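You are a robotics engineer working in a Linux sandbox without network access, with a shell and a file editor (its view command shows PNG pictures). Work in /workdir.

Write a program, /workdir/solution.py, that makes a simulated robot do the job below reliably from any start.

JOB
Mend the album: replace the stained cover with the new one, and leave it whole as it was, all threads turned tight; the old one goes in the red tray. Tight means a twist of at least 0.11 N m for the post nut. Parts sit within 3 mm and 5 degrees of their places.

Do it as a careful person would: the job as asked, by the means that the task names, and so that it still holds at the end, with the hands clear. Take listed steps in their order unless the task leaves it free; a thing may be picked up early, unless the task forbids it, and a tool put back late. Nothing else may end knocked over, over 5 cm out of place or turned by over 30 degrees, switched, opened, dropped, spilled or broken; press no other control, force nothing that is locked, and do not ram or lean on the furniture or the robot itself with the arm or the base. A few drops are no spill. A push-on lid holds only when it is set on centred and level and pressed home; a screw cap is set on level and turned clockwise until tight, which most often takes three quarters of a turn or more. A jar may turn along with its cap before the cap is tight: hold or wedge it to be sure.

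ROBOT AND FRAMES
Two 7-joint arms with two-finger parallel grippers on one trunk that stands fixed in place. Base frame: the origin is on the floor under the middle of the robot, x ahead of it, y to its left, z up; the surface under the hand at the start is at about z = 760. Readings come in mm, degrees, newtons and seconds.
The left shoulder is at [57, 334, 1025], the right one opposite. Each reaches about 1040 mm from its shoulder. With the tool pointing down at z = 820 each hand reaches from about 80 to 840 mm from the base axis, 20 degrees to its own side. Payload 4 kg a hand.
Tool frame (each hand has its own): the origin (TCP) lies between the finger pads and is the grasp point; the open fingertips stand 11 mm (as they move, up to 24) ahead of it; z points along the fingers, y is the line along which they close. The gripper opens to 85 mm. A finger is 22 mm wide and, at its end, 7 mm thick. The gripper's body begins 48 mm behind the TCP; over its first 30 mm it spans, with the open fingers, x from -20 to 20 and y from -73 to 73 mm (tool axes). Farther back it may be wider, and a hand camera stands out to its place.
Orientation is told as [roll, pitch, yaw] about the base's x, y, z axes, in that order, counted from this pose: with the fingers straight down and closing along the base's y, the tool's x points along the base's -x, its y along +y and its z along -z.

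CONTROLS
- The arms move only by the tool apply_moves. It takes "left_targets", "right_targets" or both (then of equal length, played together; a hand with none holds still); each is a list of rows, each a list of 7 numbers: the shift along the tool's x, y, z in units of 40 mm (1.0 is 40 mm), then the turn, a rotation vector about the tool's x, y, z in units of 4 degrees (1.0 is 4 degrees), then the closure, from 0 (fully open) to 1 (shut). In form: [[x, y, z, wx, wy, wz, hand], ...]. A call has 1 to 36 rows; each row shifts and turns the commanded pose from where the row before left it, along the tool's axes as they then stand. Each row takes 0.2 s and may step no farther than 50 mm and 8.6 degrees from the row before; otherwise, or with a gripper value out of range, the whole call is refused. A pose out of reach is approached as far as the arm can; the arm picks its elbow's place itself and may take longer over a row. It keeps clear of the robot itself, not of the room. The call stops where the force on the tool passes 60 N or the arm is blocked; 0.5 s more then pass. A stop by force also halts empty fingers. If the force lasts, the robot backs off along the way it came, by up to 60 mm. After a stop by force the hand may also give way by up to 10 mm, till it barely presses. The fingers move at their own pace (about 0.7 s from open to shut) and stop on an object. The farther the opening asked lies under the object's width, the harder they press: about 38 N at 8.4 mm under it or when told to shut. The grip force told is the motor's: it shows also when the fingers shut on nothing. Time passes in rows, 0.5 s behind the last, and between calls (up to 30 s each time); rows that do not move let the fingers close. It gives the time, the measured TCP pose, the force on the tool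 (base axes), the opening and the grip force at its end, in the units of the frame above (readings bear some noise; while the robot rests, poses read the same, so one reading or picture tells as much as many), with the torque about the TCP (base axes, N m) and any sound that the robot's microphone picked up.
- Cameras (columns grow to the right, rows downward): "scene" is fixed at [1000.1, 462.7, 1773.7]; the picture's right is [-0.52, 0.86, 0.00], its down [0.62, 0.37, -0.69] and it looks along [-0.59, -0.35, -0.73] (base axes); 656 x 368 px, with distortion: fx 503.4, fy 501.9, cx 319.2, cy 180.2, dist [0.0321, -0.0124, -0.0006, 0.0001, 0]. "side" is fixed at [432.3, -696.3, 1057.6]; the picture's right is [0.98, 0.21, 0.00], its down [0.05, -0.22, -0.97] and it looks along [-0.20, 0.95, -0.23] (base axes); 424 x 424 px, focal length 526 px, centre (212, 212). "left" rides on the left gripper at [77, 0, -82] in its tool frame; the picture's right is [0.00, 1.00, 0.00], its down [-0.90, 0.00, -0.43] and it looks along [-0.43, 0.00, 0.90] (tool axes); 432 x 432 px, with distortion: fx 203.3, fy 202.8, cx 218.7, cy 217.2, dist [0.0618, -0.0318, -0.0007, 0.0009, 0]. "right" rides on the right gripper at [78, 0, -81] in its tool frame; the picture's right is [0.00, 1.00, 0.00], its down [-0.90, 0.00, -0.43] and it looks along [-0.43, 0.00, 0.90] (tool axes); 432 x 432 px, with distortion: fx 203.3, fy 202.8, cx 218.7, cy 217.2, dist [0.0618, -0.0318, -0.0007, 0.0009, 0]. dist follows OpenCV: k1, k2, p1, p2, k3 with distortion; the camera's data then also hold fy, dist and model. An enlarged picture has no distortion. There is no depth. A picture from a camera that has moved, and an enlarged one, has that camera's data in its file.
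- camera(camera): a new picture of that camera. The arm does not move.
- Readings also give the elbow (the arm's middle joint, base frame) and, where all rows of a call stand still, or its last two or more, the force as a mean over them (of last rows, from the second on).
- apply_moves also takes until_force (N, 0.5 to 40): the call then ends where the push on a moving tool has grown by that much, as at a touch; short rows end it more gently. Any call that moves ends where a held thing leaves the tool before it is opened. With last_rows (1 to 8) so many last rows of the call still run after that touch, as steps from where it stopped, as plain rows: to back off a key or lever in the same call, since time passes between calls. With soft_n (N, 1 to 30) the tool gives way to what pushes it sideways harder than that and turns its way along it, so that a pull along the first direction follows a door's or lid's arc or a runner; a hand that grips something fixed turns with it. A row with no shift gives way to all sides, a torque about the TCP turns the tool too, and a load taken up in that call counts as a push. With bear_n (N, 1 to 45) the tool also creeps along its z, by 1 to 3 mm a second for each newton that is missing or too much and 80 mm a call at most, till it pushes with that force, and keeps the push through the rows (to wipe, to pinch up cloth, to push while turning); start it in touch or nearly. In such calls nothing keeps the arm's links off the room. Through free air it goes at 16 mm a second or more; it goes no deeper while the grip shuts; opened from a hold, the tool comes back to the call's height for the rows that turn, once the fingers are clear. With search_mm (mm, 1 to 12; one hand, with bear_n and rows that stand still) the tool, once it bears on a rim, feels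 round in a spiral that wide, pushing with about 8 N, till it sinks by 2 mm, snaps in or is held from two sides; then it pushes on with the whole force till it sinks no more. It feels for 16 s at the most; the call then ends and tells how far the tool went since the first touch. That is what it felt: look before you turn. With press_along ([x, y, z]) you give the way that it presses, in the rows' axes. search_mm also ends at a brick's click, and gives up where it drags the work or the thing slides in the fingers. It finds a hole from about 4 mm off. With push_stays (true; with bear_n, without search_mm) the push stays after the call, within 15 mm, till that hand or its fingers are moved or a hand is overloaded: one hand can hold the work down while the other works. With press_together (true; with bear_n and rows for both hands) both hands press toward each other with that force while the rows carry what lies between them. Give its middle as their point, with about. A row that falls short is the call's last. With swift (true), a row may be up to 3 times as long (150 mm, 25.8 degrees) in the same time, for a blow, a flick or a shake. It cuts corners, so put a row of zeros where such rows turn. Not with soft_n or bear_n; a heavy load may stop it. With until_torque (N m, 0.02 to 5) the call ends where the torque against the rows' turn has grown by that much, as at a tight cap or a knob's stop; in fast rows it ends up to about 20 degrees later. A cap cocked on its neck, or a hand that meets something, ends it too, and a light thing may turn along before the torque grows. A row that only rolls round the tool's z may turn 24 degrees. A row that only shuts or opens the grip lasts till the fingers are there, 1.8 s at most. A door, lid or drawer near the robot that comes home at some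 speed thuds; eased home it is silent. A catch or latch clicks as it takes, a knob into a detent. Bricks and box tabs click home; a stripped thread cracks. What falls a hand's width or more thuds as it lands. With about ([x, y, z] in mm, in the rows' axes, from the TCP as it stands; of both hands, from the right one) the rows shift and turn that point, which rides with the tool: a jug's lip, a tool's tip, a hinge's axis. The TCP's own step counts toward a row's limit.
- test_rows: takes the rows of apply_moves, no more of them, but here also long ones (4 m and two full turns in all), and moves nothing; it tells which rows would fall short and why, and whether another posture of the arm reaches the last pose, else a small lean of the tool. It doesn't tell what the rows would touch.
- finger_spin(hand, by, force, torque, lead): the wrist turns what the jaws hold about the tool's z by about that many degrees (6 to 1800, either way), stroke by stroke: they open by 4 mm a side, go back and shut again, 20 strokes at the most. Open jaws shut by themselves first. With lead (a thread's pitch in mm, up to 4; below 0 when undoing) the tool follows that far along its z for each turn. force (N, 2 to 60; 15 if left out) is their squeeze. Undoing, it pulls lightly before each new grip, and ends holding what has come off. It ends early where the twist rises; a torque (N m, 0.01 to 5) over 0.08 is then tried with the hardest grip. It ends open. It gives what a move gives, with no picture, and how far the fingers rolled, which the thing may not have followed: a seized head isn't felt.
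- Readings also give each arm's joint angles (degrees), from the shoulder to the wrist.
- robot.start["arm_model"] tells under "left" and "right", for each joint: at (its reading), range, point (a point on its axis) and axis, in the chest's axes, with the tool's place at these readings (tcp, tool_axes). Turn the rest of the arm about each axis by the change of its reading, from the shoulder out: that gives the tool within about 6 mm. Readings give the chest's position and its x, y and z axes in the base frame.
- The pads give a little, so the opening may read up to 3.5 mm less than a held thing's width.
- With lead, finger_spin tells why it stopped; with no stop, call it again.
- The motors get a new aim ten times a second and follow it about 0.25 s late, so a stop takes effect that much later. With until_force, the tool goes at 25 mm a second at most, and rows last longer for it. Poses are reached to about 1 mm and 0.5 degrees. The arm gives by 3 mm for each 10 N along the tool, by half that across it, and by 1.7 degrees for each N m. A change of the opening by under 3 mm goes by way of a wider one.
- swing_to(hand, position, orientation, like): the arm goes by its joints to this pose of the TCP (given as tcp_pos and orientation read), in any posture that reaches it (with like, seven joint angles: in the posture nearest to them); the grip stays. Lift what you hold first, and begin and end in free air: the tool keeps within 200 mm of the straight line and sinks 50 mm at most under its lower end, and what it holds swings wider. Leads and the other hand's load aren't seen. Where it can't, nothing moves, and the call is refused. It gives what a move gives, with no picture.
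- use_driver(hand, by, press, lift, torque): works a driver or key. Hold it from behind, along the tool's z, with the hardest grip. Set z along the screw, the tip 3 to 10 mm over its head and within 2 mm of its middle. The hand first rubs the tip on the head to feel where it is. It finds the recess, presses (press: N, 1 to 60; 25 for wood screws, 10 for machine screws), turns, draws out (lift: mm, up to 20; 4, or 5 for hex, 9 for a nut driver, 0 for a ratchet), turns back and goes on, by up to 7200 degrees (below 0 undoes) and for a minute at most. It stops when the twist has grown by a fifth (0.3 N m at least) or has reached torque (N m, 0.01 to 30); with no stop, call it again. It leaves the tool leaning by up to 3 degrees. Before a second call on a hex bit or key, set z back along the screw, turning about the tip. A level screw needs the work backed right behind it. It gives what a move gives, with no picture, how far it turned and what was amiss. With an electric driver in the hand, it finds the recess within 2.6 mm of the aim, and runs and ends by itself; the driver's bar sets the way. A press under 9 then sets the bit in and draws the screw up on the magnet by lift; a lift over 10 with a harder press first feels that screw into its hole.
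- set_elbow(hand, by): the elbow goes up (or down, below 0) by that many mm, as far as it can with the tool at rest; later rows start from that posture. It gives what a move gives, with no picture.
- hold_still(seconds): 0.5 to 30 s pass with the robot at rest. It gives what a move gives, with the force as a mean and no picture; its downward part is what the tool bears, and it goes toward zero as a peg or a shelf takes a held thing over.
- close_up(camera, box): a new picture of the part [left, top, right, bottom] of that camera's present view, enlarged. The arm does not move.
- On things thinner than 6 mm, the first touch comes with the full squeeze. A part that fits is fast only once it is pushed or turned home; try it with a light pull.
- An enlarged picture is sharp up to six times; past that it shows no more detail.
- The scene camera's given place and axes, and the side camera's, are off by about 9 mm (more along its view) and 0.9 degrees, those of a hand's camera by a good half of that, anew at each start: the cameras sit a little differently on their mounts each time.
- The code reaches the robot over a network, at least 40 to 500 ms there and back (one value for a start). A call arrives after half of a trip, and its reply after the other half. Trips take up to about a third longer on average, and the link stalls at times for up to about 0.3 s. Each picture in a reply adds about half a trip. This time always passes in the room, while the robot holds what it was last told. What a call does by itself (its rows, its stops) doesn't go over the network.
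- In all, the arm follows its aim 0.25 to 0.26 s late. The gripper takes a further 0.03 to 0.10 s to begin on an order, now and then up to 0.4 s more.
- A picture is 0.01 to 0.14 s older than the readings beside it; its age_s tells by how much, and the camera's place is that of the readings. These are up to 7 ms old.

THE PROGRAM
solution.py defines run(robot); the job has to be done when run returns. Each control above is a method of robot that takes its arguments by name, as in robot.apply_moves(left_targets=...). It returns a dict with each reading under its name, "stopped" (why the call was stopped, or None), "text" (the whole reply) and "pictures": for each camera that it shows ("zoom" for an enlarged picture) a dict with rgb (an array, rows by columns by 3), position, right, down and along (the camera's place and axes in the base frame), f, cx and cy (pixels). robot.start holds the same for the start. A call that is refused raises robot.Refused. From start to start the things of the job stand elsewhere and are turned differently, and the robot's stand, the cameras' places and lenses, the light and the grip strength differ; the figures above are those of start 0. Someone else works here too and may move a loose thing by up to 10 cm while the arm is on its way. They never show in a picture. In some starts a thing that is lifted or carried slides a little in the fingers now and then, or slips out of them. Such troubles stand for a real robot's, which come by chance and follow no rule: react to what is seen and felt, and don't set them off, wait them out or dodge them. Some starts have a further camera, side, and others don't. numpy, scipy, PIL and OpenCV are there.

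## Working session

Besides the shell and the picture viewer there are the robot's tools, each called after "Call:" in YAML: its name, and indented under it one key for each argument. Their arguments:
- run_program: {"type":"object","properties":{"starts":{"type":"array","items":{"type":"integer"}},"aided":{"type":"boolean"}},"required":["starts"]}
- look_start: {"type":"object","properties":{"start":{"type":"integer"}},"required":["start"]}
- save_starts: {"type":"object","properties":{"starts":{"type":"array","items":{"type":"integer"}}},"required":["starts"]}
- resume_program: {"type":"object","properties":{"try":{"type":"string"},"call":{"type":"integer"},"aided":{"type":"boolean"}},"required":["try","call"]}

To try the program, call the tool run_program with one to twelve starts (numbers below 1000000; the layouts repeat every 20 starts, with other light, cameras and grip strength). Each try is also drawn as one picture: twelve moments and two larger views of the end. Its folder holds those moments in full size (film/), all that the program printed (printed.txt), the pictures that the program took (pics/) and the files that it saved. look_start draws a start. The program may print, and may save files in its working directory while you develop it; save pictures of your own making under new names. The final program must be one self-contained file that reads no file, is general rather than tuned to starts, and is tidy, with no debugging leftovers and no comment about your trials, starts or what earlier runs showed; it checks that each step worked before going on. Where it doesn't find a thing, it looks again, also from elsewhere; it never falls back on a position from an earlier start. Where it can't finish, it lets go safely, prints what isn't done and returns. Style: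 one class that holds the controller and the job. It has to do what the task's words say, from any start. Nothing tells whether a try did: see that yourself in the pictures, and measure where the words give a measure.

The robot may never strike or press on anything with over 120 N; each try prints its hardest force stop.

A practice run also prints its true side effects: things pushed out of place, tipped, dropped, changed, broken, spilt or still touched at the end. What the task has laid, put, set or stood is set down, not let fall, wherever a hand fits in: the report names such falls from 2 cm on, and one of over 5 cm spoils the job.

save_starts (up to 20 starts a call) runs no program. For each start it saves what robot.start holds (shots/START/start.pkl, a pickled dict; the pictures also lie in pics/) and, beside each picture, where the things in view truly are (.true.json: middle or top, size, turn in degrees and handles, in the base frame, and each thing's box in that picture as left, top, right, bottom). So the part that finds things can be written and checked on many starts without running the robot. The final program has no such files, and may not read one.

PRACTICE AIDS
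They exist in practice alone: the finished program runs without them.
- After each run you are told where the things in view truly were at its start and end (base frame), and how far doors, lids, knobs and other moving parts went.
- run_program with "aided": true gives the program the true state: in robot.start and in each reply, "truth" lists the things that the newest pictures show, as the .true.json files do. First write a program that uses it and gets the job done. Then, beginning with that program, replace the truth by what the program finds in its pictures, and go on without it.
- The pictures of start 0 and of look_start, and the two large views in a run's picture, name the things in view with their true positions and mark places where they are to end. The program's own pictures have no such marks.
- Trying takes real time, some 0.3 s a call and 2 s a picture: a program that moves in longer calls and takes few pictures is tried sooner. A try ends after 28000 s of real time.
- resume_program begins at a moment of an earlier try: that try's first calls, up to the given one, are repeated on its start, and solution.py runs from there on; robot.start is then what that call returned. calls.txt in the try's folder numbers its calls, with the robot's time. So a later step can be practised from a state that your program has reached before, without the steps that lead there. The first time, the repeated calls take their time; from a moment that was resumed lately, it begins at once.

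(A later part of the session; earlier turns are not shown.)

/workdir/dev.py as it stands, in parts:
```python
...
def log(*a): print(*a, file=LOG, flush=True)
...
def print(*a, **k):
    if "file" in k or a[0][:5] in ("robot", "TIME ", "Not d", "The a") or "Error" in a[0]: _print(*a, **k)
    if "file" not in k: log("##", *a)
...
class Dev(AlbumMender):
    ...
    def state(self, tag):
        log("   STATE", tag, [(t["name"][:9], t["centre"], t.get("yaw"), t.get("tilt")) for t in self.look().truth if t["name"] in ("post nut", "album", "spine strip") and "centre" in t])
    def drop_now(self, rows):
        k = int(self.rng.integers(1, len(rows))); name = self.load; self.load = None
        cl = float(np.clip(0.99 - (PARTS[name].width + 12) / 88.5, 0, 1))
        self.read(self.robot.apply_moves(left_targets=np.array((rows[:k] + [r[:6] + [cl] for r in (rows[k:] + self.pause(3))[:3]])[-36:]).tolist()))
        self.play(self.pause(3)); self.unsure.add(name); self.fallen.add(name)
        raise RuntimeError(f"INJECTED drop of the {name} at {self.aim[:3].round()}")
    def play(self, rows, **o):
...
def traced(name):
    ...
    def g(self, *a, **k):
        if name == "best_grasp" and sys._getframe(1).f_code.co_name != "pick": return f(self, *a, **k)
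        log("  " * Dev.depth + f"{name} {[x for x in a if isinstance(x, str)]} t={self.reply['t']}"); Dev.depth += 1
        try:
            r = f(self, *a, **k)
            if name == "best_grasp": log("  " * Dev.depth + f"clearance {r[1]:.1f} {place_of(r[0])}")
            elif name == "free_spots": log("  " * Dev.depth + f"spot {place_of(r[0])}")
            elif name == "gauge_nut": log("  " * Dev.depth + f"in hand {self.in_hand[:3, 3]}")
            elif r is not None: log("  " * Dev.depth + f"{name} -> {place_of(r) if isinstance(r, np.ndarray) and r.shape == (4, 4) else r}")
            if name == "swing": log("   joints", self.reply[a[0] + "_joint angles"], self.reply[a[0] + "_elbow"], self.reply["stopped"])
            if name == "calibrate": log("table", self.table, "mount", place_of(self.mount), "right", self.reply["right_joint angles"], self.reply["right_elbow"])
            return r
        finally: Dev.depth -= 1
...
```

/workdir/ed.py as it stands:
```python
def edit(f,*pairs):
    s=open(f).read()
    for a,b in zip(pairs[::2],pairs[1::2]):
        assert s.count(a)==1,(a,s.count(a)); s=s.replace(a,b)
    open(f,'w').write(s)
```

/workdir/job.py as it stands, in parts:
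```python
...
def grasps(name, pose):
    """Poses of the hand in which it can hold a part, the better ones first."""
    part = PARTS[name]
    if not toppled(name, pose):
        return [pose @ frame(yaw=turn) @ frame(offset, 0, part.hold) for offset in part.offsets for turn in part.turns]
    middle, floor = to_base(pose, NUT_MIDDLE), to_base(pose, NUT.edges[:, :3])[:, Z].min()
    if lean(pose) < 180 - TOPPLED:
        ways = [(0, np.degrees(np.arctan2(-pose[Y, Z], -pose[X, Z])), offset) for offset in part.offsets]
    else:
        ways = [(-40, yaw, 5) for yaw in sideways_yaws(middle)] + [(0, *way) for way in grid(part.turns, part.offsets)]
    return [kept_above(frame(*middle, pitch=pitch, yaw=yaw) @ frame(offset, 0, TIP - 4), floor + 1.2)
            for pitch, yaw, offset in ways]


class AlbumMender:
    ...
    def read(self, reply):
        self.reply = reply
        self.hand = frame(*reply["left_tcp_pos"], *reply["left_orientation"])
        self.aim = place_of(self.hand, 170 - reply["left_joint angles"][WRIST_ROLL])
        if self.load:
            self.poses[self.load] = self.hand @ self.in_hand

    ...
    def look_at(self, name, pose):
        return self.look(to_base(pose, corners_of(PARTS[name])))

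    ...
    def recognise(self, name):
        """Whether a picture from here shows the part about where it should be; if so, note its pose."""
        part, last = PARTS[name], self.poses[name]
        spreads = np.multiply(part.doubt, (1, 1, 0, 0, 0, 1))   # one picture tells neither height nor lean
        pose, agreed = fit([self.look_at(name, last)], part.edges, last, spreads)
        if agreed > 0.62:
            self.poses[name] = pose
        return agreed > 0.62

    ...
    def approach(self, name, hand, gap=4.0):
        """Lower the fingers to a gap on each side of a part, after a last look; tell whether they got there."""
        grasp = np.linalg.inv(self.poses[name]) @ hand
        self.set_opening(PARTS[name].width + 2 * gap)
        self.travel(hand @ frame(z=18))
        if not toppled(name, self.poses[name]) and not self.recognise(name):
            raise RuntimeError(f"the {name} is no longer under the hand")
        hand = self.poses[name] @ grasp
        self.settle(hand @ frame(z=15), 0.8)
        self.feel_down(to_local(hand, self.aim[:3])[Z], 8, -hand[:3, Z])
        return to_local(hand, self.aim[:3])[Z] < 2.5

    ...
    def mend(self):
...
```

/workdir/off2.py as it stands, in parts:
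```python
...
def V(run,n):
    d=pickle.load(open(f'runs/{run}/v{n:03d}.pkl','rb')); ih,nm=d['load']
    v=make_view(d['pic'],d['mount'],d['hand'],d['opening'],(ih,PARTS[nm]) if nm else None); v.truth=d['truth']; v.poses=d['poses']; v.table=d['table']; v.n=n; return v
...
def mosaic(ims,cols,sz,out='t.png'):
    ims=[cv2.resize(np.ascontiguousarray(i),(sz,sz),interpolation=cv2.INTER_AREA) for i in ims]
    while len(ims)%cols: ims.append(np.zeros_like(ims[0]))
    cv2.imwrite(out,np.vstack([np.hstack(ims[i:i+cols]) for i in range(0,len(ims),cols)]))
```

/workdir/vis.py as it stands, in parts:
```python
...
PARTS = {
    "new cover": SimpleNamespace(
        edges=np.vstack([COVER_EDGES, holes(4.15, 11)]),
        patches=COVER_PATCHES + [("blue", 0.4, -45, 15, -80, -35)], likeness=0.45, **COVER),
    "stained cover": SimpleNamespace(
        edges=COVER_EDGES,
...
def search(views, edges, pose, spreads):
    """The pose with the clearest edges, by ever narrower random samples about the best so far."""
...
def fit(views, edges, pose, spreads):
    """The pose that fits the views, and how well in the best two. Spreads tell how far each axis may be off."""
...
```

```bash
cd /workdir && cat > t13.py <<'EOF'
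from ed import edit
edit('job.py','''        part, last = PARTS[name], self.poses[name]
        spreads = np.multiply(part.doubt, (1, 1, 0, 0, 0, 1))   # one picture tells neither height nor lean
        pose, agreed = fit([self.look_at(name, last)], part.edges, last, spreads)
''','''        part = PARTS[name]
        pose, agreed = fit([self.look_at(name, self.poses[name])], part.edges, self.poses[name], part.doubt)
''')
edit('job.py','''        grasp = np.linalg.inv(self.poses[name]) @ hand
        self.set_opening''','''        grasp, height = np.linalg.inv(self.poses[name]) @ hand, hand[Z, 3]
        self.set_opening''')
edit('job.py','''        hand = self.poses[name] @ grasp
''','''        hand = self.poses[name] @ grasp
        hand[Z, 3] = min(hand[Z, 3], height)   # too deep ends at a touch, too shallow loses the part
''')
EOF
python t13.py
cat > x7.py <<'EOF'
def experiment(m, k):
    m.chance, m.limit = 0.3, 2100
    m.faults = [{"strip": 2, "near nut": 1}, {"stained cover": 1, "new cover": 2}, {"far nut": 2, "new cover": 1}, {"near nut": 1, "far nut": 1, "strip": 1}][int(m.rng.integers(4))]
    log("faults", m.faults)
    m.mend(); m.state("end")
EOF
python - <<'EOF'
from ed import edit
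edit('/workdir/dev.py','''            if name == "swing":''','''            if name == "grip": log("  " * Dev.depth + f"opening {self.reply['left_opening']}")
            if name == "swing":''')
EOF
cat vis.py job.py dev.py x7.py > solution.py && python -c "import ast;ast.parse(open('solution.py').read())"
```

```text
(no output)
```

Call:
run_program:
  starts: [212,213,214,215,216,217,218,219,203,207,226,229]
  aided: true

```text
start 212: the program ran to its end; ended at 1779 s after 691 calls; force stops 0; side effects: none; picture: runs/027_start212/film.png
truly, at the start (base frame, mm): album middle [492.0, 133.0, 784.0], turned -96.0 degrees; new cover middle [515.0, 317.0, 777.0], turned -102.0 degrees; spine strip middle [497.0, 176.0, 796.0], turned -96.0 degrees; post nut middle [455.0, 180.0, 805.0], turned -96.0 degrees; post nut middle [539.0, 172.0, 805.0], turned -96.0 degrees; stained cover middle [492.0, 133.0, 787.0], turned -96.0 degrees; red tray top [477.0, -70.0, 764.0], turned -90.0 degrees; red tray middle [477.0, -70.0, 771.0], turned -90.0 degrees; blank board middle [715.0, 20.0, 761.0], turned 2.0 degrees; cover board middle [715.0, 270.0, 761.0], turned -87.0 degrees; blank board middle [720.0, 120.0, 761.0], turned -3.0 degrees; bone folder middle [825.0, 339.0, 763.0], turned -82.0 degrees
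truly, at the end (base frame, mm): album middle [494.0, 130.0, 784.0], turned -92.0 degrees; new cover middle [506.0, 218.0, 791.0], turned -92.0 degrees; spine strip middle [466.0, -209.0, 763.0], turned -75.0 degrees; post nut middle [509.0, 228.0, 766.0], turned -138.0 degrees; post nut middle [571.0, 225.0, 766.0], turned -125.0 degrees; stained cover middle [479.0, -77.0, 769.0], turned -90.0 degrees; red tray top [477.0, -70.0, 764.0], turned -90.0 degrees; red tray middle [477.0, -70.0, 771.0], turned -90.0 degrees; blank board middle [715.0, 20.0, 761.0], turned 2.0 degrees; cover rest middle [515.0, 321.0, 766.0], turned -8.0 degrees; blank board middle [720.0, 120.0, 761.0], turned -3.0 degrees; curved needle middle [648.0, -499.0, 763.0], turned 84.0 degrees
Not done: put on the new cover; put on the strip; screw on the near nut; screw on the far nut; check the stained cover; check the album.
robot time 1778.3 real 2718 views 182 calls 505

start 213: the program ran to its end; ended at 1227 s after 521 calls; force stops 0; side effects: none; picture: runs/027_start213/film.png
truly, at the start (base frame, mm): album middle [560.0, 84.0, 784.0], turned -55.0 degrees; new cover middle [526.0, 279.0, 777.0], turned -67.0 degrees; spine strip middle [535.0, 119.0, 796.0], turned -55.0 degrees; post nut middle [501.0, 94.0, 805.0], turned -55.0 degrees; post nut middle [570.0, 143.0, 805.0], turned -55.0 degrees; stained cover middle [560.0, 84.0, 787.0], turned -55.0 degrees; red tray top [527.0, -120.0, 764.0], turned -90.0 degrees; red tray middle [527.0, -120.0, 771.0], turned -90.0 degrees; cover board middle [765.0, 220.0, 761.0], turned -87.0 degrees
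truly, at the end (base frame, mm): album middle [557.0, 71.0, 784.0], turned -43.0 degrees; new cover middle [558.0, 71.0, 787.0], turned -43.0 degrees; spine strip middle [526.0, 101.0, 796.0], turned -43.0 degrees; post nut middle [497.0, 70.0, 805.0], turned 64.0 degrees; post nut middle [554.0, 131.0, 805.0], turned 62.0 degrees; stained cover middle [529.0, -127.0, 769.0], turned -90.0 degrees; red tray top [527.0, -120.0, 764.0], turned -90.0 degrees; red tray middle [527.0, -120.0, 771.0], turned -90.0 degrees; cover rest middle [526.0, 279.0, 766.0], turned 23.0 degrees; blank board middle [770.0, 70.0, 761.0], turned -3.0 degrees; blank board middle [765.0, -30.0, 761.0], turned 2.0 degrees
The album is mended.
robot time 1226.2 real 2367 views 124 calls 392

start 214: the program ran to its end; ended at 1104 s after 505 calls; force stops 0; side effects: none; picture: runs/027_start214/film.png
truly, at the start (base frame, mm): album middle [487.0, 55.0, 784.0], turned -89.0 degrees; new cover middle [537.0, 232.0, 777.0], turned -55.0 degrees; spine strip middle [487.0, 98.0, 796.0], turned -89.0 degrees; post nut middle [445.0, 97.0, 805.0], turned -89.0 degrees; post nut middle [529.0, 98.0, 805.0], turned -89.0 degrees; stained cover middle [487.0, 55.0, 787.0], turned -89.0 degrees; red tray top [477.0, -170.0, 764.0], turned -90.0 degrees; red tray middle [477.0, -170.0, 771.0], turned -90.0 degrees; cover board middle [715.0, 170.0, 761.0], turned -87.0 degrees; bone folder middle [825.0, 238.0, 763.0], turned -82.0 degrees; blank board middle [715.0, -80.0, 761.0], turned 2.0 degrees; blank board middle [720.0, 20.0, 761.0], turned -3.0 degrees; eraser middle [830.0, 110.0, 766.0], turned -70.0 degrees
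truly, at the end (base frame, mm): album middle [503.0, 57.0, 784.0], turned -85.0 degrees; new cover middle [503.0, 57.0, 787.0], turned -85.0 degrees; spine strip middle [500.0, 99.0, 796.0], turned -85.0 degrees; post nut middle [458.0, 96.0, 805.0], turned 28.0 degrees; post nut middle [541.0, 103.0, 805.0], turned 27.0 degrees; stained cover middle [478.0, -176.0, 769.0], turned -90.0 degrees; red tray top [477.0, -170.0, 764.0], turned -90.0 degrees; cover rest middle [537.0, 232.0, 766.0], turned 35.0 degrees; red tray middle [477.0, -170.0, 771.0], turned -90.0 degrees; blank board middle [720.0, 20.0, 761.0], turned -3.0 degrees; cover board middle [715.0, 170.0, 761.0], turned -87.0 degrees; blank board middle [715.0, -80.0, 761.0], turned 2.0 degrees
The album is mended.
robot time 1103.4 real 2130 views 114 calls 387

start 215: the program ran to its end; ended at 1709 s after 680 calls; force stops 0; side effects: none; picture: runs/027_start215/film.png
truly, at the start (base frame, mm): album middle [376.0, 40.0, 784.0], turned -109.0 degrees; new cover middle [372.0, 239.0, 777.0], turned -61.0 degrees; spine strip middle [390.0, 81.0, 796.0], turned -109.0 degrees; post nut middle [350.0, 94.0, 805.0], turned -109.0 degrees; post nut middle [430.0, 68.0, 805.0], turned -109.0 degrees; stained cover middle [376.0, 40.0, 787.0], turned -109.0 degrees; red tray top [377.0, -170.0, 764.0], turned -90.0 degrees; blank board middle [615.0, -80.0, 761.0], turned 2.0 degrees; red tray middle [377.0, -170.0, 771.0], turned -90.0 degrees; cover rest middle [372.0, 239.0, 766.0], turned 29.0 degrees; blank board middle [620.0, 20.0, 761.0], turned -3.0 degrees; cover board middle [615.0, 170.0, 761.0], turned -87.0 degrees; pencil middle [745.0, -50.0, 764.0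], turned 82.0 degrees; thread roll middle [802.0, -227.0, 783.0], turned -78.0 degrees; bone folder middle [725.0, 238.0, 763.0], turned -82.0 degrees; eraser middle [730.0, 110.0, 766.0], turned -70.0 degrees
truly, at the end (base frame, mm): album middle [379.0, 29.0, 784.0], turned -103.0 degrees; new cover middle [379.0, 29.0, 787.0], turned -103.0 degrees; spine strip middle [389.0, 70.0, 796.0], turned -103.0 degrees; post nut middle [348.0, 80.0, 805.0], turned 29.0 degrees; post nut middle [430.0, 61.0, 805.0], turned -88.0 degrees; stained cover middle [375.0, -181.0, 769.0], turned -90.0 degrees; red tray top [377.0, -170.0, 764.0], turned -90.0 degrees; blank board middle [620.0, 20.0, 761.0], turned -3.0 degrees; cover rest middle [372.0, 238.0, 766.0], turned 29.0 degrees; cover board middle [615.0, 170.0, 761.0], turned -87.0 degrees; blank board middle [615.0, -80.0, 761.0], turned 2.0 degrees; red tray middle [377.0, -170.0, 771.0], turned -90.0 degrees; eraser middle [730.0, 110.0, 766.0], turned -70.0 degrees; red thread tail middle [608.0, -621.0, 763.0]; pencil middle [745.0, -50.0, 764.0], turned 82.0 degrees; red thread middle [618.0, -601.0, 763.0]
The album is mended.
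robot time 1708.1 real 2968 views 162 calls 509

start 216: the program ran to its end; ended at 1043 s after 474 calls; force stops 0; side effects: none; picture: runs/027_start216/film.png
truly, at the start (base frame, mm): album middle [535.0, 10.0, 784.0], turned -89.0 degrees; new cover middle [484.0, 180.0, 777.0], turned -97.0 degrees; spine strip middle [535.0, 53.0, 796.0], turned -89.0 degrees; post nut middle [493.0, 52.0, 805.0], turned -89.0 degrees; post nut middle [577.0, 54.0, 805.0], turned -89.0 degrees; stained cover middle [535.0, 10.0, 787.0], turned -89.0 degrees; red tray top [477.0, -220.0, 764.0], turned -90.0 degrees; red tray middle [477.0, -220.0, 771.0], turned -90.0 degrees; cover rest middle [484.0, 180.0, 766.0], turned -7.0 degrees; blank board middle [715.0, -130.0, 761.0], turned 2.0 degrees; blank board middle [720.0, -30.0, 761.0], turned -3.0 degrees; cover board middle [715.0, 120.0, 761.0], turned -87.0 degrees
truly, at the end (base frame, mm): album middle [535.0, -2.0, 784.0], turned -82.0 degrees; new cover middle [534.0, -2.0, 787.0], turned -82.0 degrees; spine strip middle [530.0, 41.0, 796.0], turned -82.0 degrees; post nut middle [488.0, 35.0, 805.0], turned 29.0 degrees; post nut middle [571.0, 46.0, 805.0], turned 27.0 degrees; stained cover middle [475.0, -230.0, 769.0], turned -90.0 degrees; red tray top [477.0, -220.0, 764.0], turned -90.0 degrees; cover rest middle [483.0, 181.0, 766.0], turned -6.0 degrees; red tray middle [477.0, -220.0, 771.0], turned -90.0 degrees; cover board middle [715.0, 120.0, 761.0], turned -87.0 degrees; blank board middle [720.0, -30.0, 761.0], turned -3.0 degrees; blank board middle [715.0, -130.0, 761.0], turned 2.0 degrees
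The album is mended.
robot time 1043.2 real 2052 views 104 calls 366

start 217: the program ran to its end; ended at 1140 s after 482 calls; force stops 0; side effects: none; picture: runs/027_start217/film.png
truly, at the start (base frame, mm): album middle [453.0, -20.0, 784.0], turned -68.0 degrees; new cover middle [494.0, 146.0, 777.0], turned -95.0 degrees; spine strip middle [437.0, 20.0, 796.0], turned -68.0 degrees; post nut middle [398.0, 5.0, 805.0], turned -68.0 degrees; post nut middle [476.0, 36.0, 805.0], turned -68.0 degrees; stained cover middle [453.0, -20.0, 787.0], turned -68.0 degrees; red tray top [427.0, -220.0, 764.0], turned -90.0 degrees; red tray middle [427.0, -220.0, 771.0], turned -90.0 degrees; blank board middle [665.0, -130.0, 761.0], turned 2.0 degrees; blank board middle [670.0, -30.0, 761.0], turned -3.0 degrees; cover board middle [665.0, 120.0, 761.0], turned -87.0 degrees; pencil middle [795.0, -100.0, 764.0], turned 82.0 degrees; thread roll middle [852.0, -277.0, 783.0], turned -78.0 degrees
truly, at the end (base frame, mm): album middle [450.0, -27.0, 784.0], turned -62.0 degrees; new cover middle [449.0, -27.0, 787.0], turned -62.0 degrees; spine strip middle [430.0, 10.0, 796.0], turned -62.0 degrees; post nut middle [393.0, -9.0, 805.0], turned 65.0 degrees; post nut middle [467.0, 31.0, 805.0], turned 63.0 degrees; stained cover middle [426.0, -226.0, 769.0], turned -90.0 degrees; red tray top [427.0, -220.0, 764.0], turned -90.0 degrees; cover rest middle [494.0, 146.0, 766.0], turned -5.0 degrees; cover board middle [665.0, 120.0, 761.0], turned -87.0 degrees; blank board middle [670.0, -30.0, 761.0], turned -3.0 degrees; red tray middle [427.0, -220.0, 771.0], turned -90.0 degrees; blank board middle [665.0, -130.0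, 761.0], turned 2.0 degrees; eraser middle [780.0, 60.0, 766.0], turned -70.0 degrees
The album is mended.
robot time 1139.9 real 2141 views 112 calls 366

start 218: the program ran to its end; ended at 1360 s after 577 calls; force stops 0; side effects: none; picture: runs/027_start218/film.png
truly, at the start (base frame, mm): album middle [417.0, -29.0, 784.0], turned -58.0 degrees; new cover middle [370.0, 178.0, 777.0], turned -94.0 degrees; spine strip middle [395.0, 7.0, 796.0], turned -58.0 degrees; post nut middle [359.0, -15.0, 805.0], turned -58.0 degrees; post nut middle [430.0, 29.0, 805.0], turned -58.0 degrees; stained cover middle [417.0, -29.0, 787.0], turned -58.0 degrees; red tray top [377.0, -220.0, 764.0], turned -90.0 degrees; cover rest middle [370.0, 178.0, 766.0], turned -4.0 degrees; cover board middle [615.0, 120.0, 761.0], turned -87.0 degrees; red tray middle [377.0, -220.0, 771.0], turned -90.0 degrees; blank board middle [615.0, -130.0, 761.0], turned 2.0 degrees; bone folder middle [725.0, 188.0, 763.0], turned -82.0 degrees; blank board middle [620.0, -30.0, 761.0], turned -3.0 degrees; eraser middle [730.0, 60.0, 766.0], turned -70.0 degrees; pencil middle [745.0, -100.0, 764.0], turned 82.0 degrees; thread roll middle [802.0, -277.0, 783.0], turned -78.0 degrees
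truly, at the end (base frame, mm): album middle [412.0, -41.0, 784.0], turned -53.0 degrees; new cover middle [412.0, -42.0, 787.0], turned -53.0 degrees; spine strip middle [385.0, -7.0, 796.0], turned -53.0 degrees; post nut middle [352.0, -32.0, 805.0], turned 64.0 degrees; post nut middle [419.0, 19.0, 805.0], turned 63.0 degrees; stained cover middle [376.0, -230.0, 769.0], turned -90.0 degrees; red tray top [377.0, -220.0, 764.0], turned -90.0 degrees; cover rest middle [370.0, 178.0, 766.0], turned -4.0 degrees; cover board middle [615.0, 120.0, 761.0], turned -87.0 degrees; blank board middle [620.0, -30.0, 761.0], turned -3.0 degrees; blank board middle [615.0, -130.0, 761.0], turned 2.0 degrees; eraser middle [730.0, 60.0, 766.0], turned -70.0 degrees; red tray middle [377.0, -220.0, 771.0], turned -90.0 degrees; bone folder middle [725.0, 188.0, 763.0], turned -82.0 degrees; red thread middle [618.0, -651.0, 763.0]; red thread tail middle [608.0, -671.0, 763.0]
truly, parts that move: lamp switch turns from -12 (shut) to 12 (open) degrees: 12 at the start, 12 to 12 on the way, 12 at the end
The album is mended.
robot time 1359.0 real 2469 views 138 calls 435

start 219: the program ran to its end; ended at 1484 s after 599 calls; force stops 0; side effects: none; picture: runs/027_start219/film.png
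truly, at the start (base frame, mm): album middle [477.0, 44.0, 784.0], turned -86.0 degrees; new cover middle [500.0, 211.0, 777.0], turned -118.0 degrees; spine strip middle [475.0, 87.0, 796.0], turned -86.0 degrees; post nut middle [433.0, 85.0, 805.0], turned -86.0 degrees; post nut middle [517.0, 90.0, 805.0], turned -86.0 degrees; stained cover middle [477.0, 44.0, 787.0], turned -86.0 degrees; red tray top [477.0, -120.0, 764.0], turned -90.0 degrees; red tray middle [477.0, -120.0, 771.0], turned -90.0 degrees; cover board middle [715.0, 220.0, 761.0], turned -87.0 degrees; blank board middle [715.0, -30.0, 761.0], turned 2.0 degrees; bone folder middle [825.0, 288.0, 763.0], turned -82.0 degrees; blank board middle [720.0, 70.0, 761.0], turned -3.0 degrees
truly, at the end (base frame, mm): album middle [484.0, 40.0, 784.0], turned -81.0 degrees; new cover middle [485.0, 40.0, 787.0], turned -81.0 degrees; spine strip middle [478.0, 83.0, 796.0], turned -81.0 degrees; post nut middle [436.0, 76.0, 805.0], turned 28.0 degrees; post nut middle [519.0, 89.0, 805.0], turned -65.0 degrees; stained cover middle [474.0, -131.0, 769.0], turned -90.0 degrees; red tray top [477.0, -120.0, 764.0], turned -90.0 degrees; cover rest middle [500.0, 211.0, 766.0], turned -28.0 degrees; red tray middle [477.0, -120.0, 771.0], turned -90.0 degrees; blank board middle [720.0, 70.0, 761.0], turned -3.0 degrees; blank board middle [715.0, -30.0, 761.0], turned 2.0 degrees; cover board middle [715.0, 220.0, 761.0], turned -87.0 degrees; curved needle middle [648.0, -549.0, 763.0], turned 84.0 degrees
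truly, parts that move: lamp switch turns from -12 (shut) to 12 (open) degrees: 12 at the start, 12 to 12 on the way, 12 at the end
The album is mended.
robot time 1484.0 real 2677 views 143 calls 452

start 203: the program ran to its end; ended at 1235 s after 523 calls; force stops 0; side effects: none; picture: runs/027_start203/film.png
truly, at the start (base frame, mm): album middle [488.0, -36.0, 784.0], turned -104.0 degrees; new cover middle [545.0, 131.0, 777.0], turned -105.0 degrees; spine strip middle [499.0, 6.0, 796.0], turned -104.0 degrees; post nut middle [458.0, 16.0, 805.0], turned -104.0 degrees; post nut middle [540.0, -4.0, 805.0], turned -104.0 degrees; stained cover middle [488.0, -36.0, 787.0], turned -104.0 degrees; red tray top [477.0, -220.0, 764.0], turned -90.0 degrees; red tray middle [477.0, -220.0, 771.0], turned -90.0 degrees; cover rest middle [545.0, 131.0, 766.0], turned -15.0 degrees; blank board middle [715.0, -130.0, 761.0], turned 2.0 degrees
truly, at the end (base frame, mm): album middle [482.0, -46.0, 784.0], turned -99.0 degrees; new cover middle [482.0, -46.0, 787.0], turned -99.0 degrees; spine strip middle [489.0, -4.0, 796.0], turned -99.0 degrees; post nut middle [447.0, 3.0, 805.0], turned 32.0 degrees; post nut middle [530.0, -10.0, 805.0], turned 29.0 degrees; stained cover middle [478.0, -226.0, 769.0], turned -90.0 degrees; red tray top [477.0, -220.0, 764.0], turned -90.0 degrees; cover rest middle [545.0, 131.0, 766.0], turned -15.0 degrees; red tray middle [477.0, -220.0, 771.0], turned -90.0 degrees; cover board middle [715.0, 120.0, 761.0], turned -87.0 degrees; blank board middle [720.0, -30.0, 761.0], turned -3.0 degrees; blank board middle [715.0, -130.0, 761.0], turned 2.0 degrees
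The album is mended.
robot time 1234.3 real 2324 views 117 calls 397

start 207: the program ran to its end; ended at 1265 s after 564 calls; force stops 0; side effects: none; picture: runs/027_start207/film.png
truly, at the start (base frame, mm): album middle [418.0, 113.0, 784.0], turned -102.0 degrees; new cover middle [449.0, 291.0, 777.0], turned -66.0 degrees; spine strip middle [426.0, 156.0, 796.0], turned -102.0 degrees; post nut middle [385.0, 164.0, 805.0], turned -102.0 degrees; post nut middle [468.0, 147.0, 805.0], turned -102.0 degrees; stained cover middle [418.0, 113.0, 787.0], turned -102.0 degrees; red tray top [427.0, -70.0, 764.0], turned -90.0 degrees; red tray middle [427.0, -70.0, 771.0], turned -90.0 degrees; cover board middle [665.0, 270.0, 761.0], turned -87.0 degrees; blank board middle [665.0, 20.0, 761.0], turned 2.0 degrees; blank board middle [670.0, 120.0, 761.0], turned -3.0 degrees; bone folder middle [775.0, 338.0, 763.0], turned -82.0 degrees
truly, at the end (base frame, mm): album middle [423.0, 105.0, 784.0], turned -88.0 degrees; new cover middle [422.0, 104.0, 787.0], turned -88.0 degrees; spine strip middle [421.0, 147.0, 796.0], turned -88.0 degrees; post nut middle [379.0, 146.0, 805.0], turned 18.0 degrees; post nut middle [463.0, 149.0, 805.0], turned 27.0 degrees; stained cover middle [425.0, -81.0, 769.0], turned -90.0 degrees; red tray top [427.0, -70.0, 764.0], turned -90.0 degrees; red tray middle [427.0, -70.0, 771.0], turned -90.0 degrees; blank board middle [665.0, 20.0, 761.0], turned 2.0 degrees; blank board middle [670.0, 120.0, 761.0], turned -3.0 degrees; cover rest middle [449.0, 291.0, 766.0], turned 24.0 degrees; curved needle middle [598.0, -499.0, 763.0], turned 84.0 degrees; cover board middle [665.0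, 270.0, 761.0], turned -87.0 degrees
truly, parts that move: lamp switch turns from -12 (shut) to 12 (open) degrees: 12 at the start, 12 to 12 on the way, 12 at the end
The album is mended.
robot time 1264.8 real 2397 views 133 calls 427

start 226: the program ran to its end; ended at 1358 s after 542 calls; force stops 0; side effects: none; picture: runs/027_start226/film.png
truly, at the start (base frame, mm): album middle [385.0, 77.0, 784.0], turned -87.0 degrees; new cover middle [341.0, 215.0, 777.0], turned -94.0 degrees; spine strip middle [383.0, 120.0, 796.0], turned -87.0 degrees; post nut middle [341.0, 118.0, 805.0], turned -87.0 degrees; post nut middle [425.0, 122.0, 805.0], turned -87.0 degrees; stained cover middle [385.0, 77.0, 787.0], turned -87.0 degrees; red tray top [377.0, -120.0, 764.0], turned -90.0 degrees; red tray middle [377.0, -120.0, 771.0], turned -90.0 degrees; cover board middle [615.0, 220.0, 761.0], turned -87.0 degrees; blank board middle [615.0, -30.0, 761.0], turned 2.0 degrees; blank board middle [620.0, 70.0, 761.0], turned -3.0 degrees; bone folder middle [725.0, 288.0, 763.0], turned -82.0 degrees; eraser middle [730.0, 160.0, 766.0], turned -70.0 degrees
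truly, at the end (base frame, mm): album middle [383.0, 75.0, 784.0], turned -75.0 degrees; new cover middle [383.0, 74.0, 787.0], turned -75.0 degrees; spine strip middle [372.0, 116.0, 796.0], turned -76.0 degrees; post nut middle [332.0, 106.0, 805.0], turned 29.0 degrees; post nut middle [413.0, 127.0, 805.0], turned 27.0 degrees; stained cover middle [379.0, -126.0, 769.0], turned -90.0 degrees; red tray top [377.0, -120.0, 764.0], turned -90.0 degrees; blank board middle [620.0, 70.0, 761.0], turned -3.0 degrees; red tray middle [377.0, -120.0, 771.0], turned -90.0 degrees; blank board middle [615.0, -30.0, 761.0], turned 2.0 degrees; cover rest middle [341.0, 215.0, 766.0], turned -4.0 degrees; curved needle middle [548.0, -549.0, 763.0], turned 84.0 degrees; cover board middle [615.0, 220.0, 761.0], turned -87.0 degrees; red thread tail middle [608.0, -571.0, 763.0]; eraser middle [730.0, 160.0, 766.0], turned -70.0 degrees; pencil middle [745.0, 0.0, 764.0], turned 82.0 degrees
The album is mended.
robot time 1357.3 real 2496 views 120 calls 418

start 229: the program ran to its end; ended at 1365 s after 622 calls; force stops 0; side effects: none; picture: runs/027_start229/film.png
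truly, at the start (base frame, mm): album middle [500.0, -34.0, 784.0], turned -110.0 degrees; new cover middle [489.0, 159.0, 777.0], turned -91.0 degrees; spine strip middle [515.0, 6.0, 796.0], turned -110.0 degrees; post nut middle [475.0, 21.0, 805.0], turned -110.0 degrees; post nut middle [554.0, -8.0, 805.0], turned -110.0 degrees; stained cover middle [500.0, -34.0, 787.0], turned -110.0 degrees; red tray top [477.0, -220.0, 764.0], turned -90.0 degrees; red tray middle [477.0, -220.0, 771.0], turned -90.0 degrees; cover rest middle [489.0, 159.0, 766.0], turned -1.0 degrees; blank board middle [715.0, -130.0, 761.0], turned 2.0 degrees; blank board middle [720.0, -30.0, 761.0], turned -3.0 degrees
truly, at the end (base frame, mm): album middle [509.0, -39.0, 784.0], turned -108.0 degrees; new cover middle [508.0, -39.0, 787.0], turned -108.0 degrees; spine strip middle [523.0, 2.0, 796.0], turned -108.0 degrees; post nut middle [482.0, 15.0, 805.0], turned 111.0 degrees; post nut middle [562.0, -11.0, 805.0], turned 16.0 degrees; stained cover middle [478.0, -225.0, 769.0], turned -90.0 degrees; red tray top [477.0, -220.0, 764.0], turned -90.0 degrees; cover rest middle [489.0, 158.0, 766.0], turned -2.0 degrees; red tray middle [477.0, -220.0, 771.0], turned -90.0 degrees; cover board middle [715.0, 120.0, 761.0], turned -87.0 degrees; blank board middle [720.0, -30.0, 761.0], turned -3.0 degrees; blank board middle [715.0, -130.0, 761.0], turned 2.0 degrees
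truly, parts that move: lamp switch turns from -12 (shut) to 12 (open) degrees: 12 at the start, 12 to 12 on the way, 12 at the end
The album is mended.
robot time 1364.2 real 2513 views 145 calls 471
```

```bash
cd /workdir; for s in 212 213 214 215 216 217 218 219 203 207 226 229; do echo "== $s"; grep -nE "^## " runs/027_start$s/log.txt | grep -vE "robot time|is mended" | sed -E "s/## (Trouble: )?//; s/INJECTED drop of the/DROP/; s/ at \[.*//" | cut -c1-70 | tr '\n' ' '; echo; done
```

```text
== 212
99:the far nut slipped out of the fingers. 116:DROP far nut 133:the far nut slipped out of the fingers. 194:DROP new cover 204:No room at the new cover; pulling it clear. 216:No room at the new cover; pulling it clear. 228:No room at the new cover; pulling it clear. 240:No room at the new cover; pulling it clear. 252:No room at the new cover; pulling it clear. 264:No room at the new cover; pulling it clear. 276:No room at the new cover; pulling it clear. 293:No room at the new cover; pulling it clear. 305:No room at the new cover; pulling it clear. 317:No room at the new cover; pulling it clear. 326:no hold is found on the new cover. 336:No room at the new cover; pulling it clear. 348:No room at the new cover; pulling it clear. 360:No room at the new cover; pulling it clear. 372:No room at the new cover; pulling it clear. 384:No room at the new cover; pulling it clear. 396:No room at the new cover; pulling it clear. 408:No room at the new cover; pulling it clear. 420:No room at the new cover; pulling it clear. 432:No room at the new cover; pulling it clear. 444:No room at the new cover; pulling it clear. 453:no hold is found on the new cover. 455:Not done: put on the new cover; put on the strip; screw on the nea 
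== 213
105:The stained cover is not where it was; looking for it. 131:DROP stained cover 160:DROP new cover 175:DROP new cover 
== 214
142:DROP new cover 157:DROP new cover 
== 215
128:the stained cover slipped out of the fingers. 142:DROP stained cover 172:DROP new cover 186:the new cover slipped out of the fingers. 199:DROP new cover 213:the new cover slipped out of the fingers. 322:the far nut slipped out of the fingers. 340:the far nut slipped out of the fingers. 
== 216
142:DROP new cover 
== 217
127:DROP stained cover 159:DROP new cover 
== 218
101:the far nut does not lie on the table. 151:the stained cover slipped out of the fingers. 155:The tray is not where it was; looking for it. 201:the strip is no longer under the hand. 214:DROP strip 227:DROP strip 
== 219
113:DROP strip 261:DROP far nut 
== 203
127:DROP stained cover 159:DROP new cover 172:DROP new cover 
== 207
131:the stained cover slipped out of the fingers. 145:DROP stained cover 175:DROP new cover 231:the near nut slipped out of the fingers. 
== 226
127:DROP stained cover 159:DROP new cover 197:the strip slipped out of the fingers. 
== 229
64:the near nut does not lie on the table. 80:DROP near nut 149:DROP strip 197:the new cover slipped out of the fingers. 247:the near nut is no longer under the hand. 
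```

```bash
cd /workdir && ./lg 027_start212 192 240; ./lg 027_start212 274 296; cat > t12.py <<'EOF'
from off2 import *
import re
ls=[eval(re.search(r'v(\[.*?\])',l)[1]) for l in open('runs/027_start212/log.txt') if re.search(r'fit v\[\d+, .*\] new cover',l)]
print([l[0] for l in ls])
vs=[V('027_start212',n) for n in (ls[1][0],ls[1][2],ls[2][0],ls[3][0],ls[-1][0],ls[-1][2])]
mosaic([(v.rgb*255).astype('u1')[:,:,::-1] for v in vs],3,420)
EOF
python t12.py
```

```text
 settle 0.8 n=1 [0.28, -0.11, 0.29, 0.0, -0.1, -0.18]
 play t=728.8 6 {uforce: 2.5} [524.2 358.5 800.6 0. 0.1 -11.6] F[0.1, -0.1, -0.1] T0.04 op 32.0 
## Trouble: INJECTED drop of the new cover at [540. 158. 846.].
let_go [] t=736.5
put_on [new cover] t=739.1
 examine [new cover] t=739.1
 fit v[89, 90, 91, 92] new cover q=0.91 [530.2 254.2 765.9 -28.6 -0.1 -7.1] err [0.8 -0.6 0.3] yaw -0.1 tilt 28 lean 29
 examine -> True
 pick [new cover] t=751.4
 best_grasp [new cover] t=751.4
 clearance -20.0 [531.9 267.8 790.9 -28.6 -0.1 -7.1]
 pull_clear [new cover] t=751.4
## No room at the new cover; pulling it clear.
 way_out [new cover] t=770.7
 way_out -> [-15. -5.5 0. ]
 play t=778.6 7 {uforce: 4} [525. 219.8 835.4 0.1 -0.2 0.1] F[0.4, 0.0, 0.8] T-0.03 op 0.1 
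 play t=781.9 14 {uforce: 2.5} [525.3 219.3 815.2 0.1 -0.2 0.1] F[-0.8, 0.0, 1.1] T0.03 op 0.1 
 play t=784.2 8 {bear_n: 5} [512.4 215.7 814.5 -0.1 -0.1 -0.2] F[2.9, 1.7, 5.1] T0.0 op 0.1 
 examine [new cover] t=785.9
 fit v[93, 94, 95, 96] new cover q=0.90 [514.5 251.3 765.9 -28.4 -0.2 -1.7] err [0.4 -0.8 0.3] yaw 0.3 tilt 29 lean 28
 examine -> True
 best_grasp [new cover] t=798.6
 clearance -20.0 [514.8 264.9 791. -28.4 -0.2 -1.7]
 pull_clear [new cover] t=798.6
## No room at the new cover; pulling it clear.
 way_out [new cover] t=814.0
 way_out -> [15. 5.5 0. ]
 play t=821.9 6 {uforce: 4} [513. 215.9 835.4 -0.1 -0.2 0.1] F[0.9, 0.0, -0.3] T-0.02 op 0.0 
 play t=825.1 14 {uforce: 2.5} [513.3 215.8 815.2 -0.1 -0.2 0.1] F[0.7, 0.6, 1.5] T0.01 op 0.0 
 play t=827.2 7 {bear_n: 5} [528.3 221. 812.1 -0.1 -0.1 0.1] F[-0.5, -0.2, 1.3] T0.01 op 0.0 
 examine [new cover] t=828.9
 fit v[97, 98, 99, 100] new cover q=0.88 [514.8 251.5 765.7 -28.4 -0.1 -1.8] err [-0.3 -0.7 0. ] yaw 0.2 tilt 29 lean 28
 examine -> True
 best_grasp [new cover] t=841.4
 clearance -20.0 [515.2 265. 790.8 -28.4 -0.1 -1.8]
 pull_clear [new cover] t=841.4
## No room at the new cover; pulling it clear.
 way_out [new cover] t=860.5
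 way_out -> [15. 5.5 0. ]
 play t=868.3 7 {uforce: 4} [513.3 215.5 834.9 0.1 -0.1 0.1] F[0.7, -0.1, 0.8] T-0.01 op 0.1 
 play t=871.7 14 {uforce: 2.5} [514.1 215.8 815.2 0. -0.1 0.1] F[-0.1, -0.1, 0.8] T0.01 op 0.1 
 play t=873.8 7 {bear_n: 5} [528.8 221.9 811.6 0.1 0.1 0.1] F[-0.3, 0.4, 0.1] T-0.01 op 0.1 
 examine [new cover] t=875.5
 fit v[101, 102, 103, 104] new cover q=0.90 [515.4 251.7 766. -28.3 -0.2 -1.7] err [0.2 -0.5 0.3] yaw 0.3 tilt 29 lean 28
 examine -> True
 best_grasp [new cover] t=888.0
 clearance -20.0 [515.7 265.2 791.1 -28.3 -0.2 -1.7]
 pull_clear [new cover] t=888.0
## No room at the new cover; pulling it clear.
 clearance -20.0 [515.7 265.2 791. -28.3 -0.2 -1.7]
 pull_clear [new cover] t=1028.8
## No room at the new cover; pulling it clear.
 way_out [new cover] t=1046.4
 way_out -> [15. 5.5 0. ]
 play t=1054.0 6 {uforce: 4} [513.3 216.5 834.5 0.3 -0.2 -0.1] F[-0.2, -0.3, -0.2] T0.0 op 0.2 
 play t=1057.3 14 {uforce: 2.5} [513.2 216.6 814.6 0.3 -0.2 -0.1] F[-0.1, 1.3, 0.4] T-0.03 op 0.2 
 play t=1059.5 7 {bear_n: 5} [528.7 221.8 811.7 0.3 -0.1 -0.1] F[1.1, 0.4, 1.4] T0.0 op 0.2 
 examine [new cover] t=1061.2
 fit v[117, 118, 119, 120] new cover q=0.52 [518.8 257.5 756.2 -22.7 -0.2 -1.8] err [0.5 3. -13.1] yaw 0.2 tilt 28 lean 23
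 fit v[117, 118, 119, 120] new cover q=0.49 [515.5 156.7 801. 24.2 0. 178.2] err [-0.2 -18.8 -2.6] yaw -179.8 tilt 28 lean 24
 fit v[117, 118, 119, 120] new cover q=0.22 [457.3 251.3 780.1 -4.2 18. 77.9] err [-17.6 27.9 -2.6] yaw 79.9 tilt 28 lean 18
 examine -> False
 examine [new cover] t=1108.7
 fit v[122, 123, 124, 125] new cover q=0.90 [518.7 252.3 765.9 -28.1 -0.3 -1.8] err [0.5 ] yaw 0.2 tilt 28 lean 28
 examine -> True
 best_grasp [new cover] t=1124.5
 clearance -20.0 [519. 265.7 791.1 -28.1 -0.3 -1.8]
 pull_clear [new cover] t=1124.5
## No room at the new cover; pulling it clear.
 way_out [new cover] t=1143.1
 way_out -> [-16. 0. 0.]
 play t=1150.8 7 {uforce: 4} [516.8 216.6 835.1 0. -0.2 0. ] F[-0.5, 0.2, -0.1] T0.01 op 0.1 
[13, 89, 93, 97, 101, 105, 109, 113, 117, 117, 117, 122, 126, 130, 134, 138, 142, 146, 150, 154, 158, 162, 166, 170, 174, 178]
```

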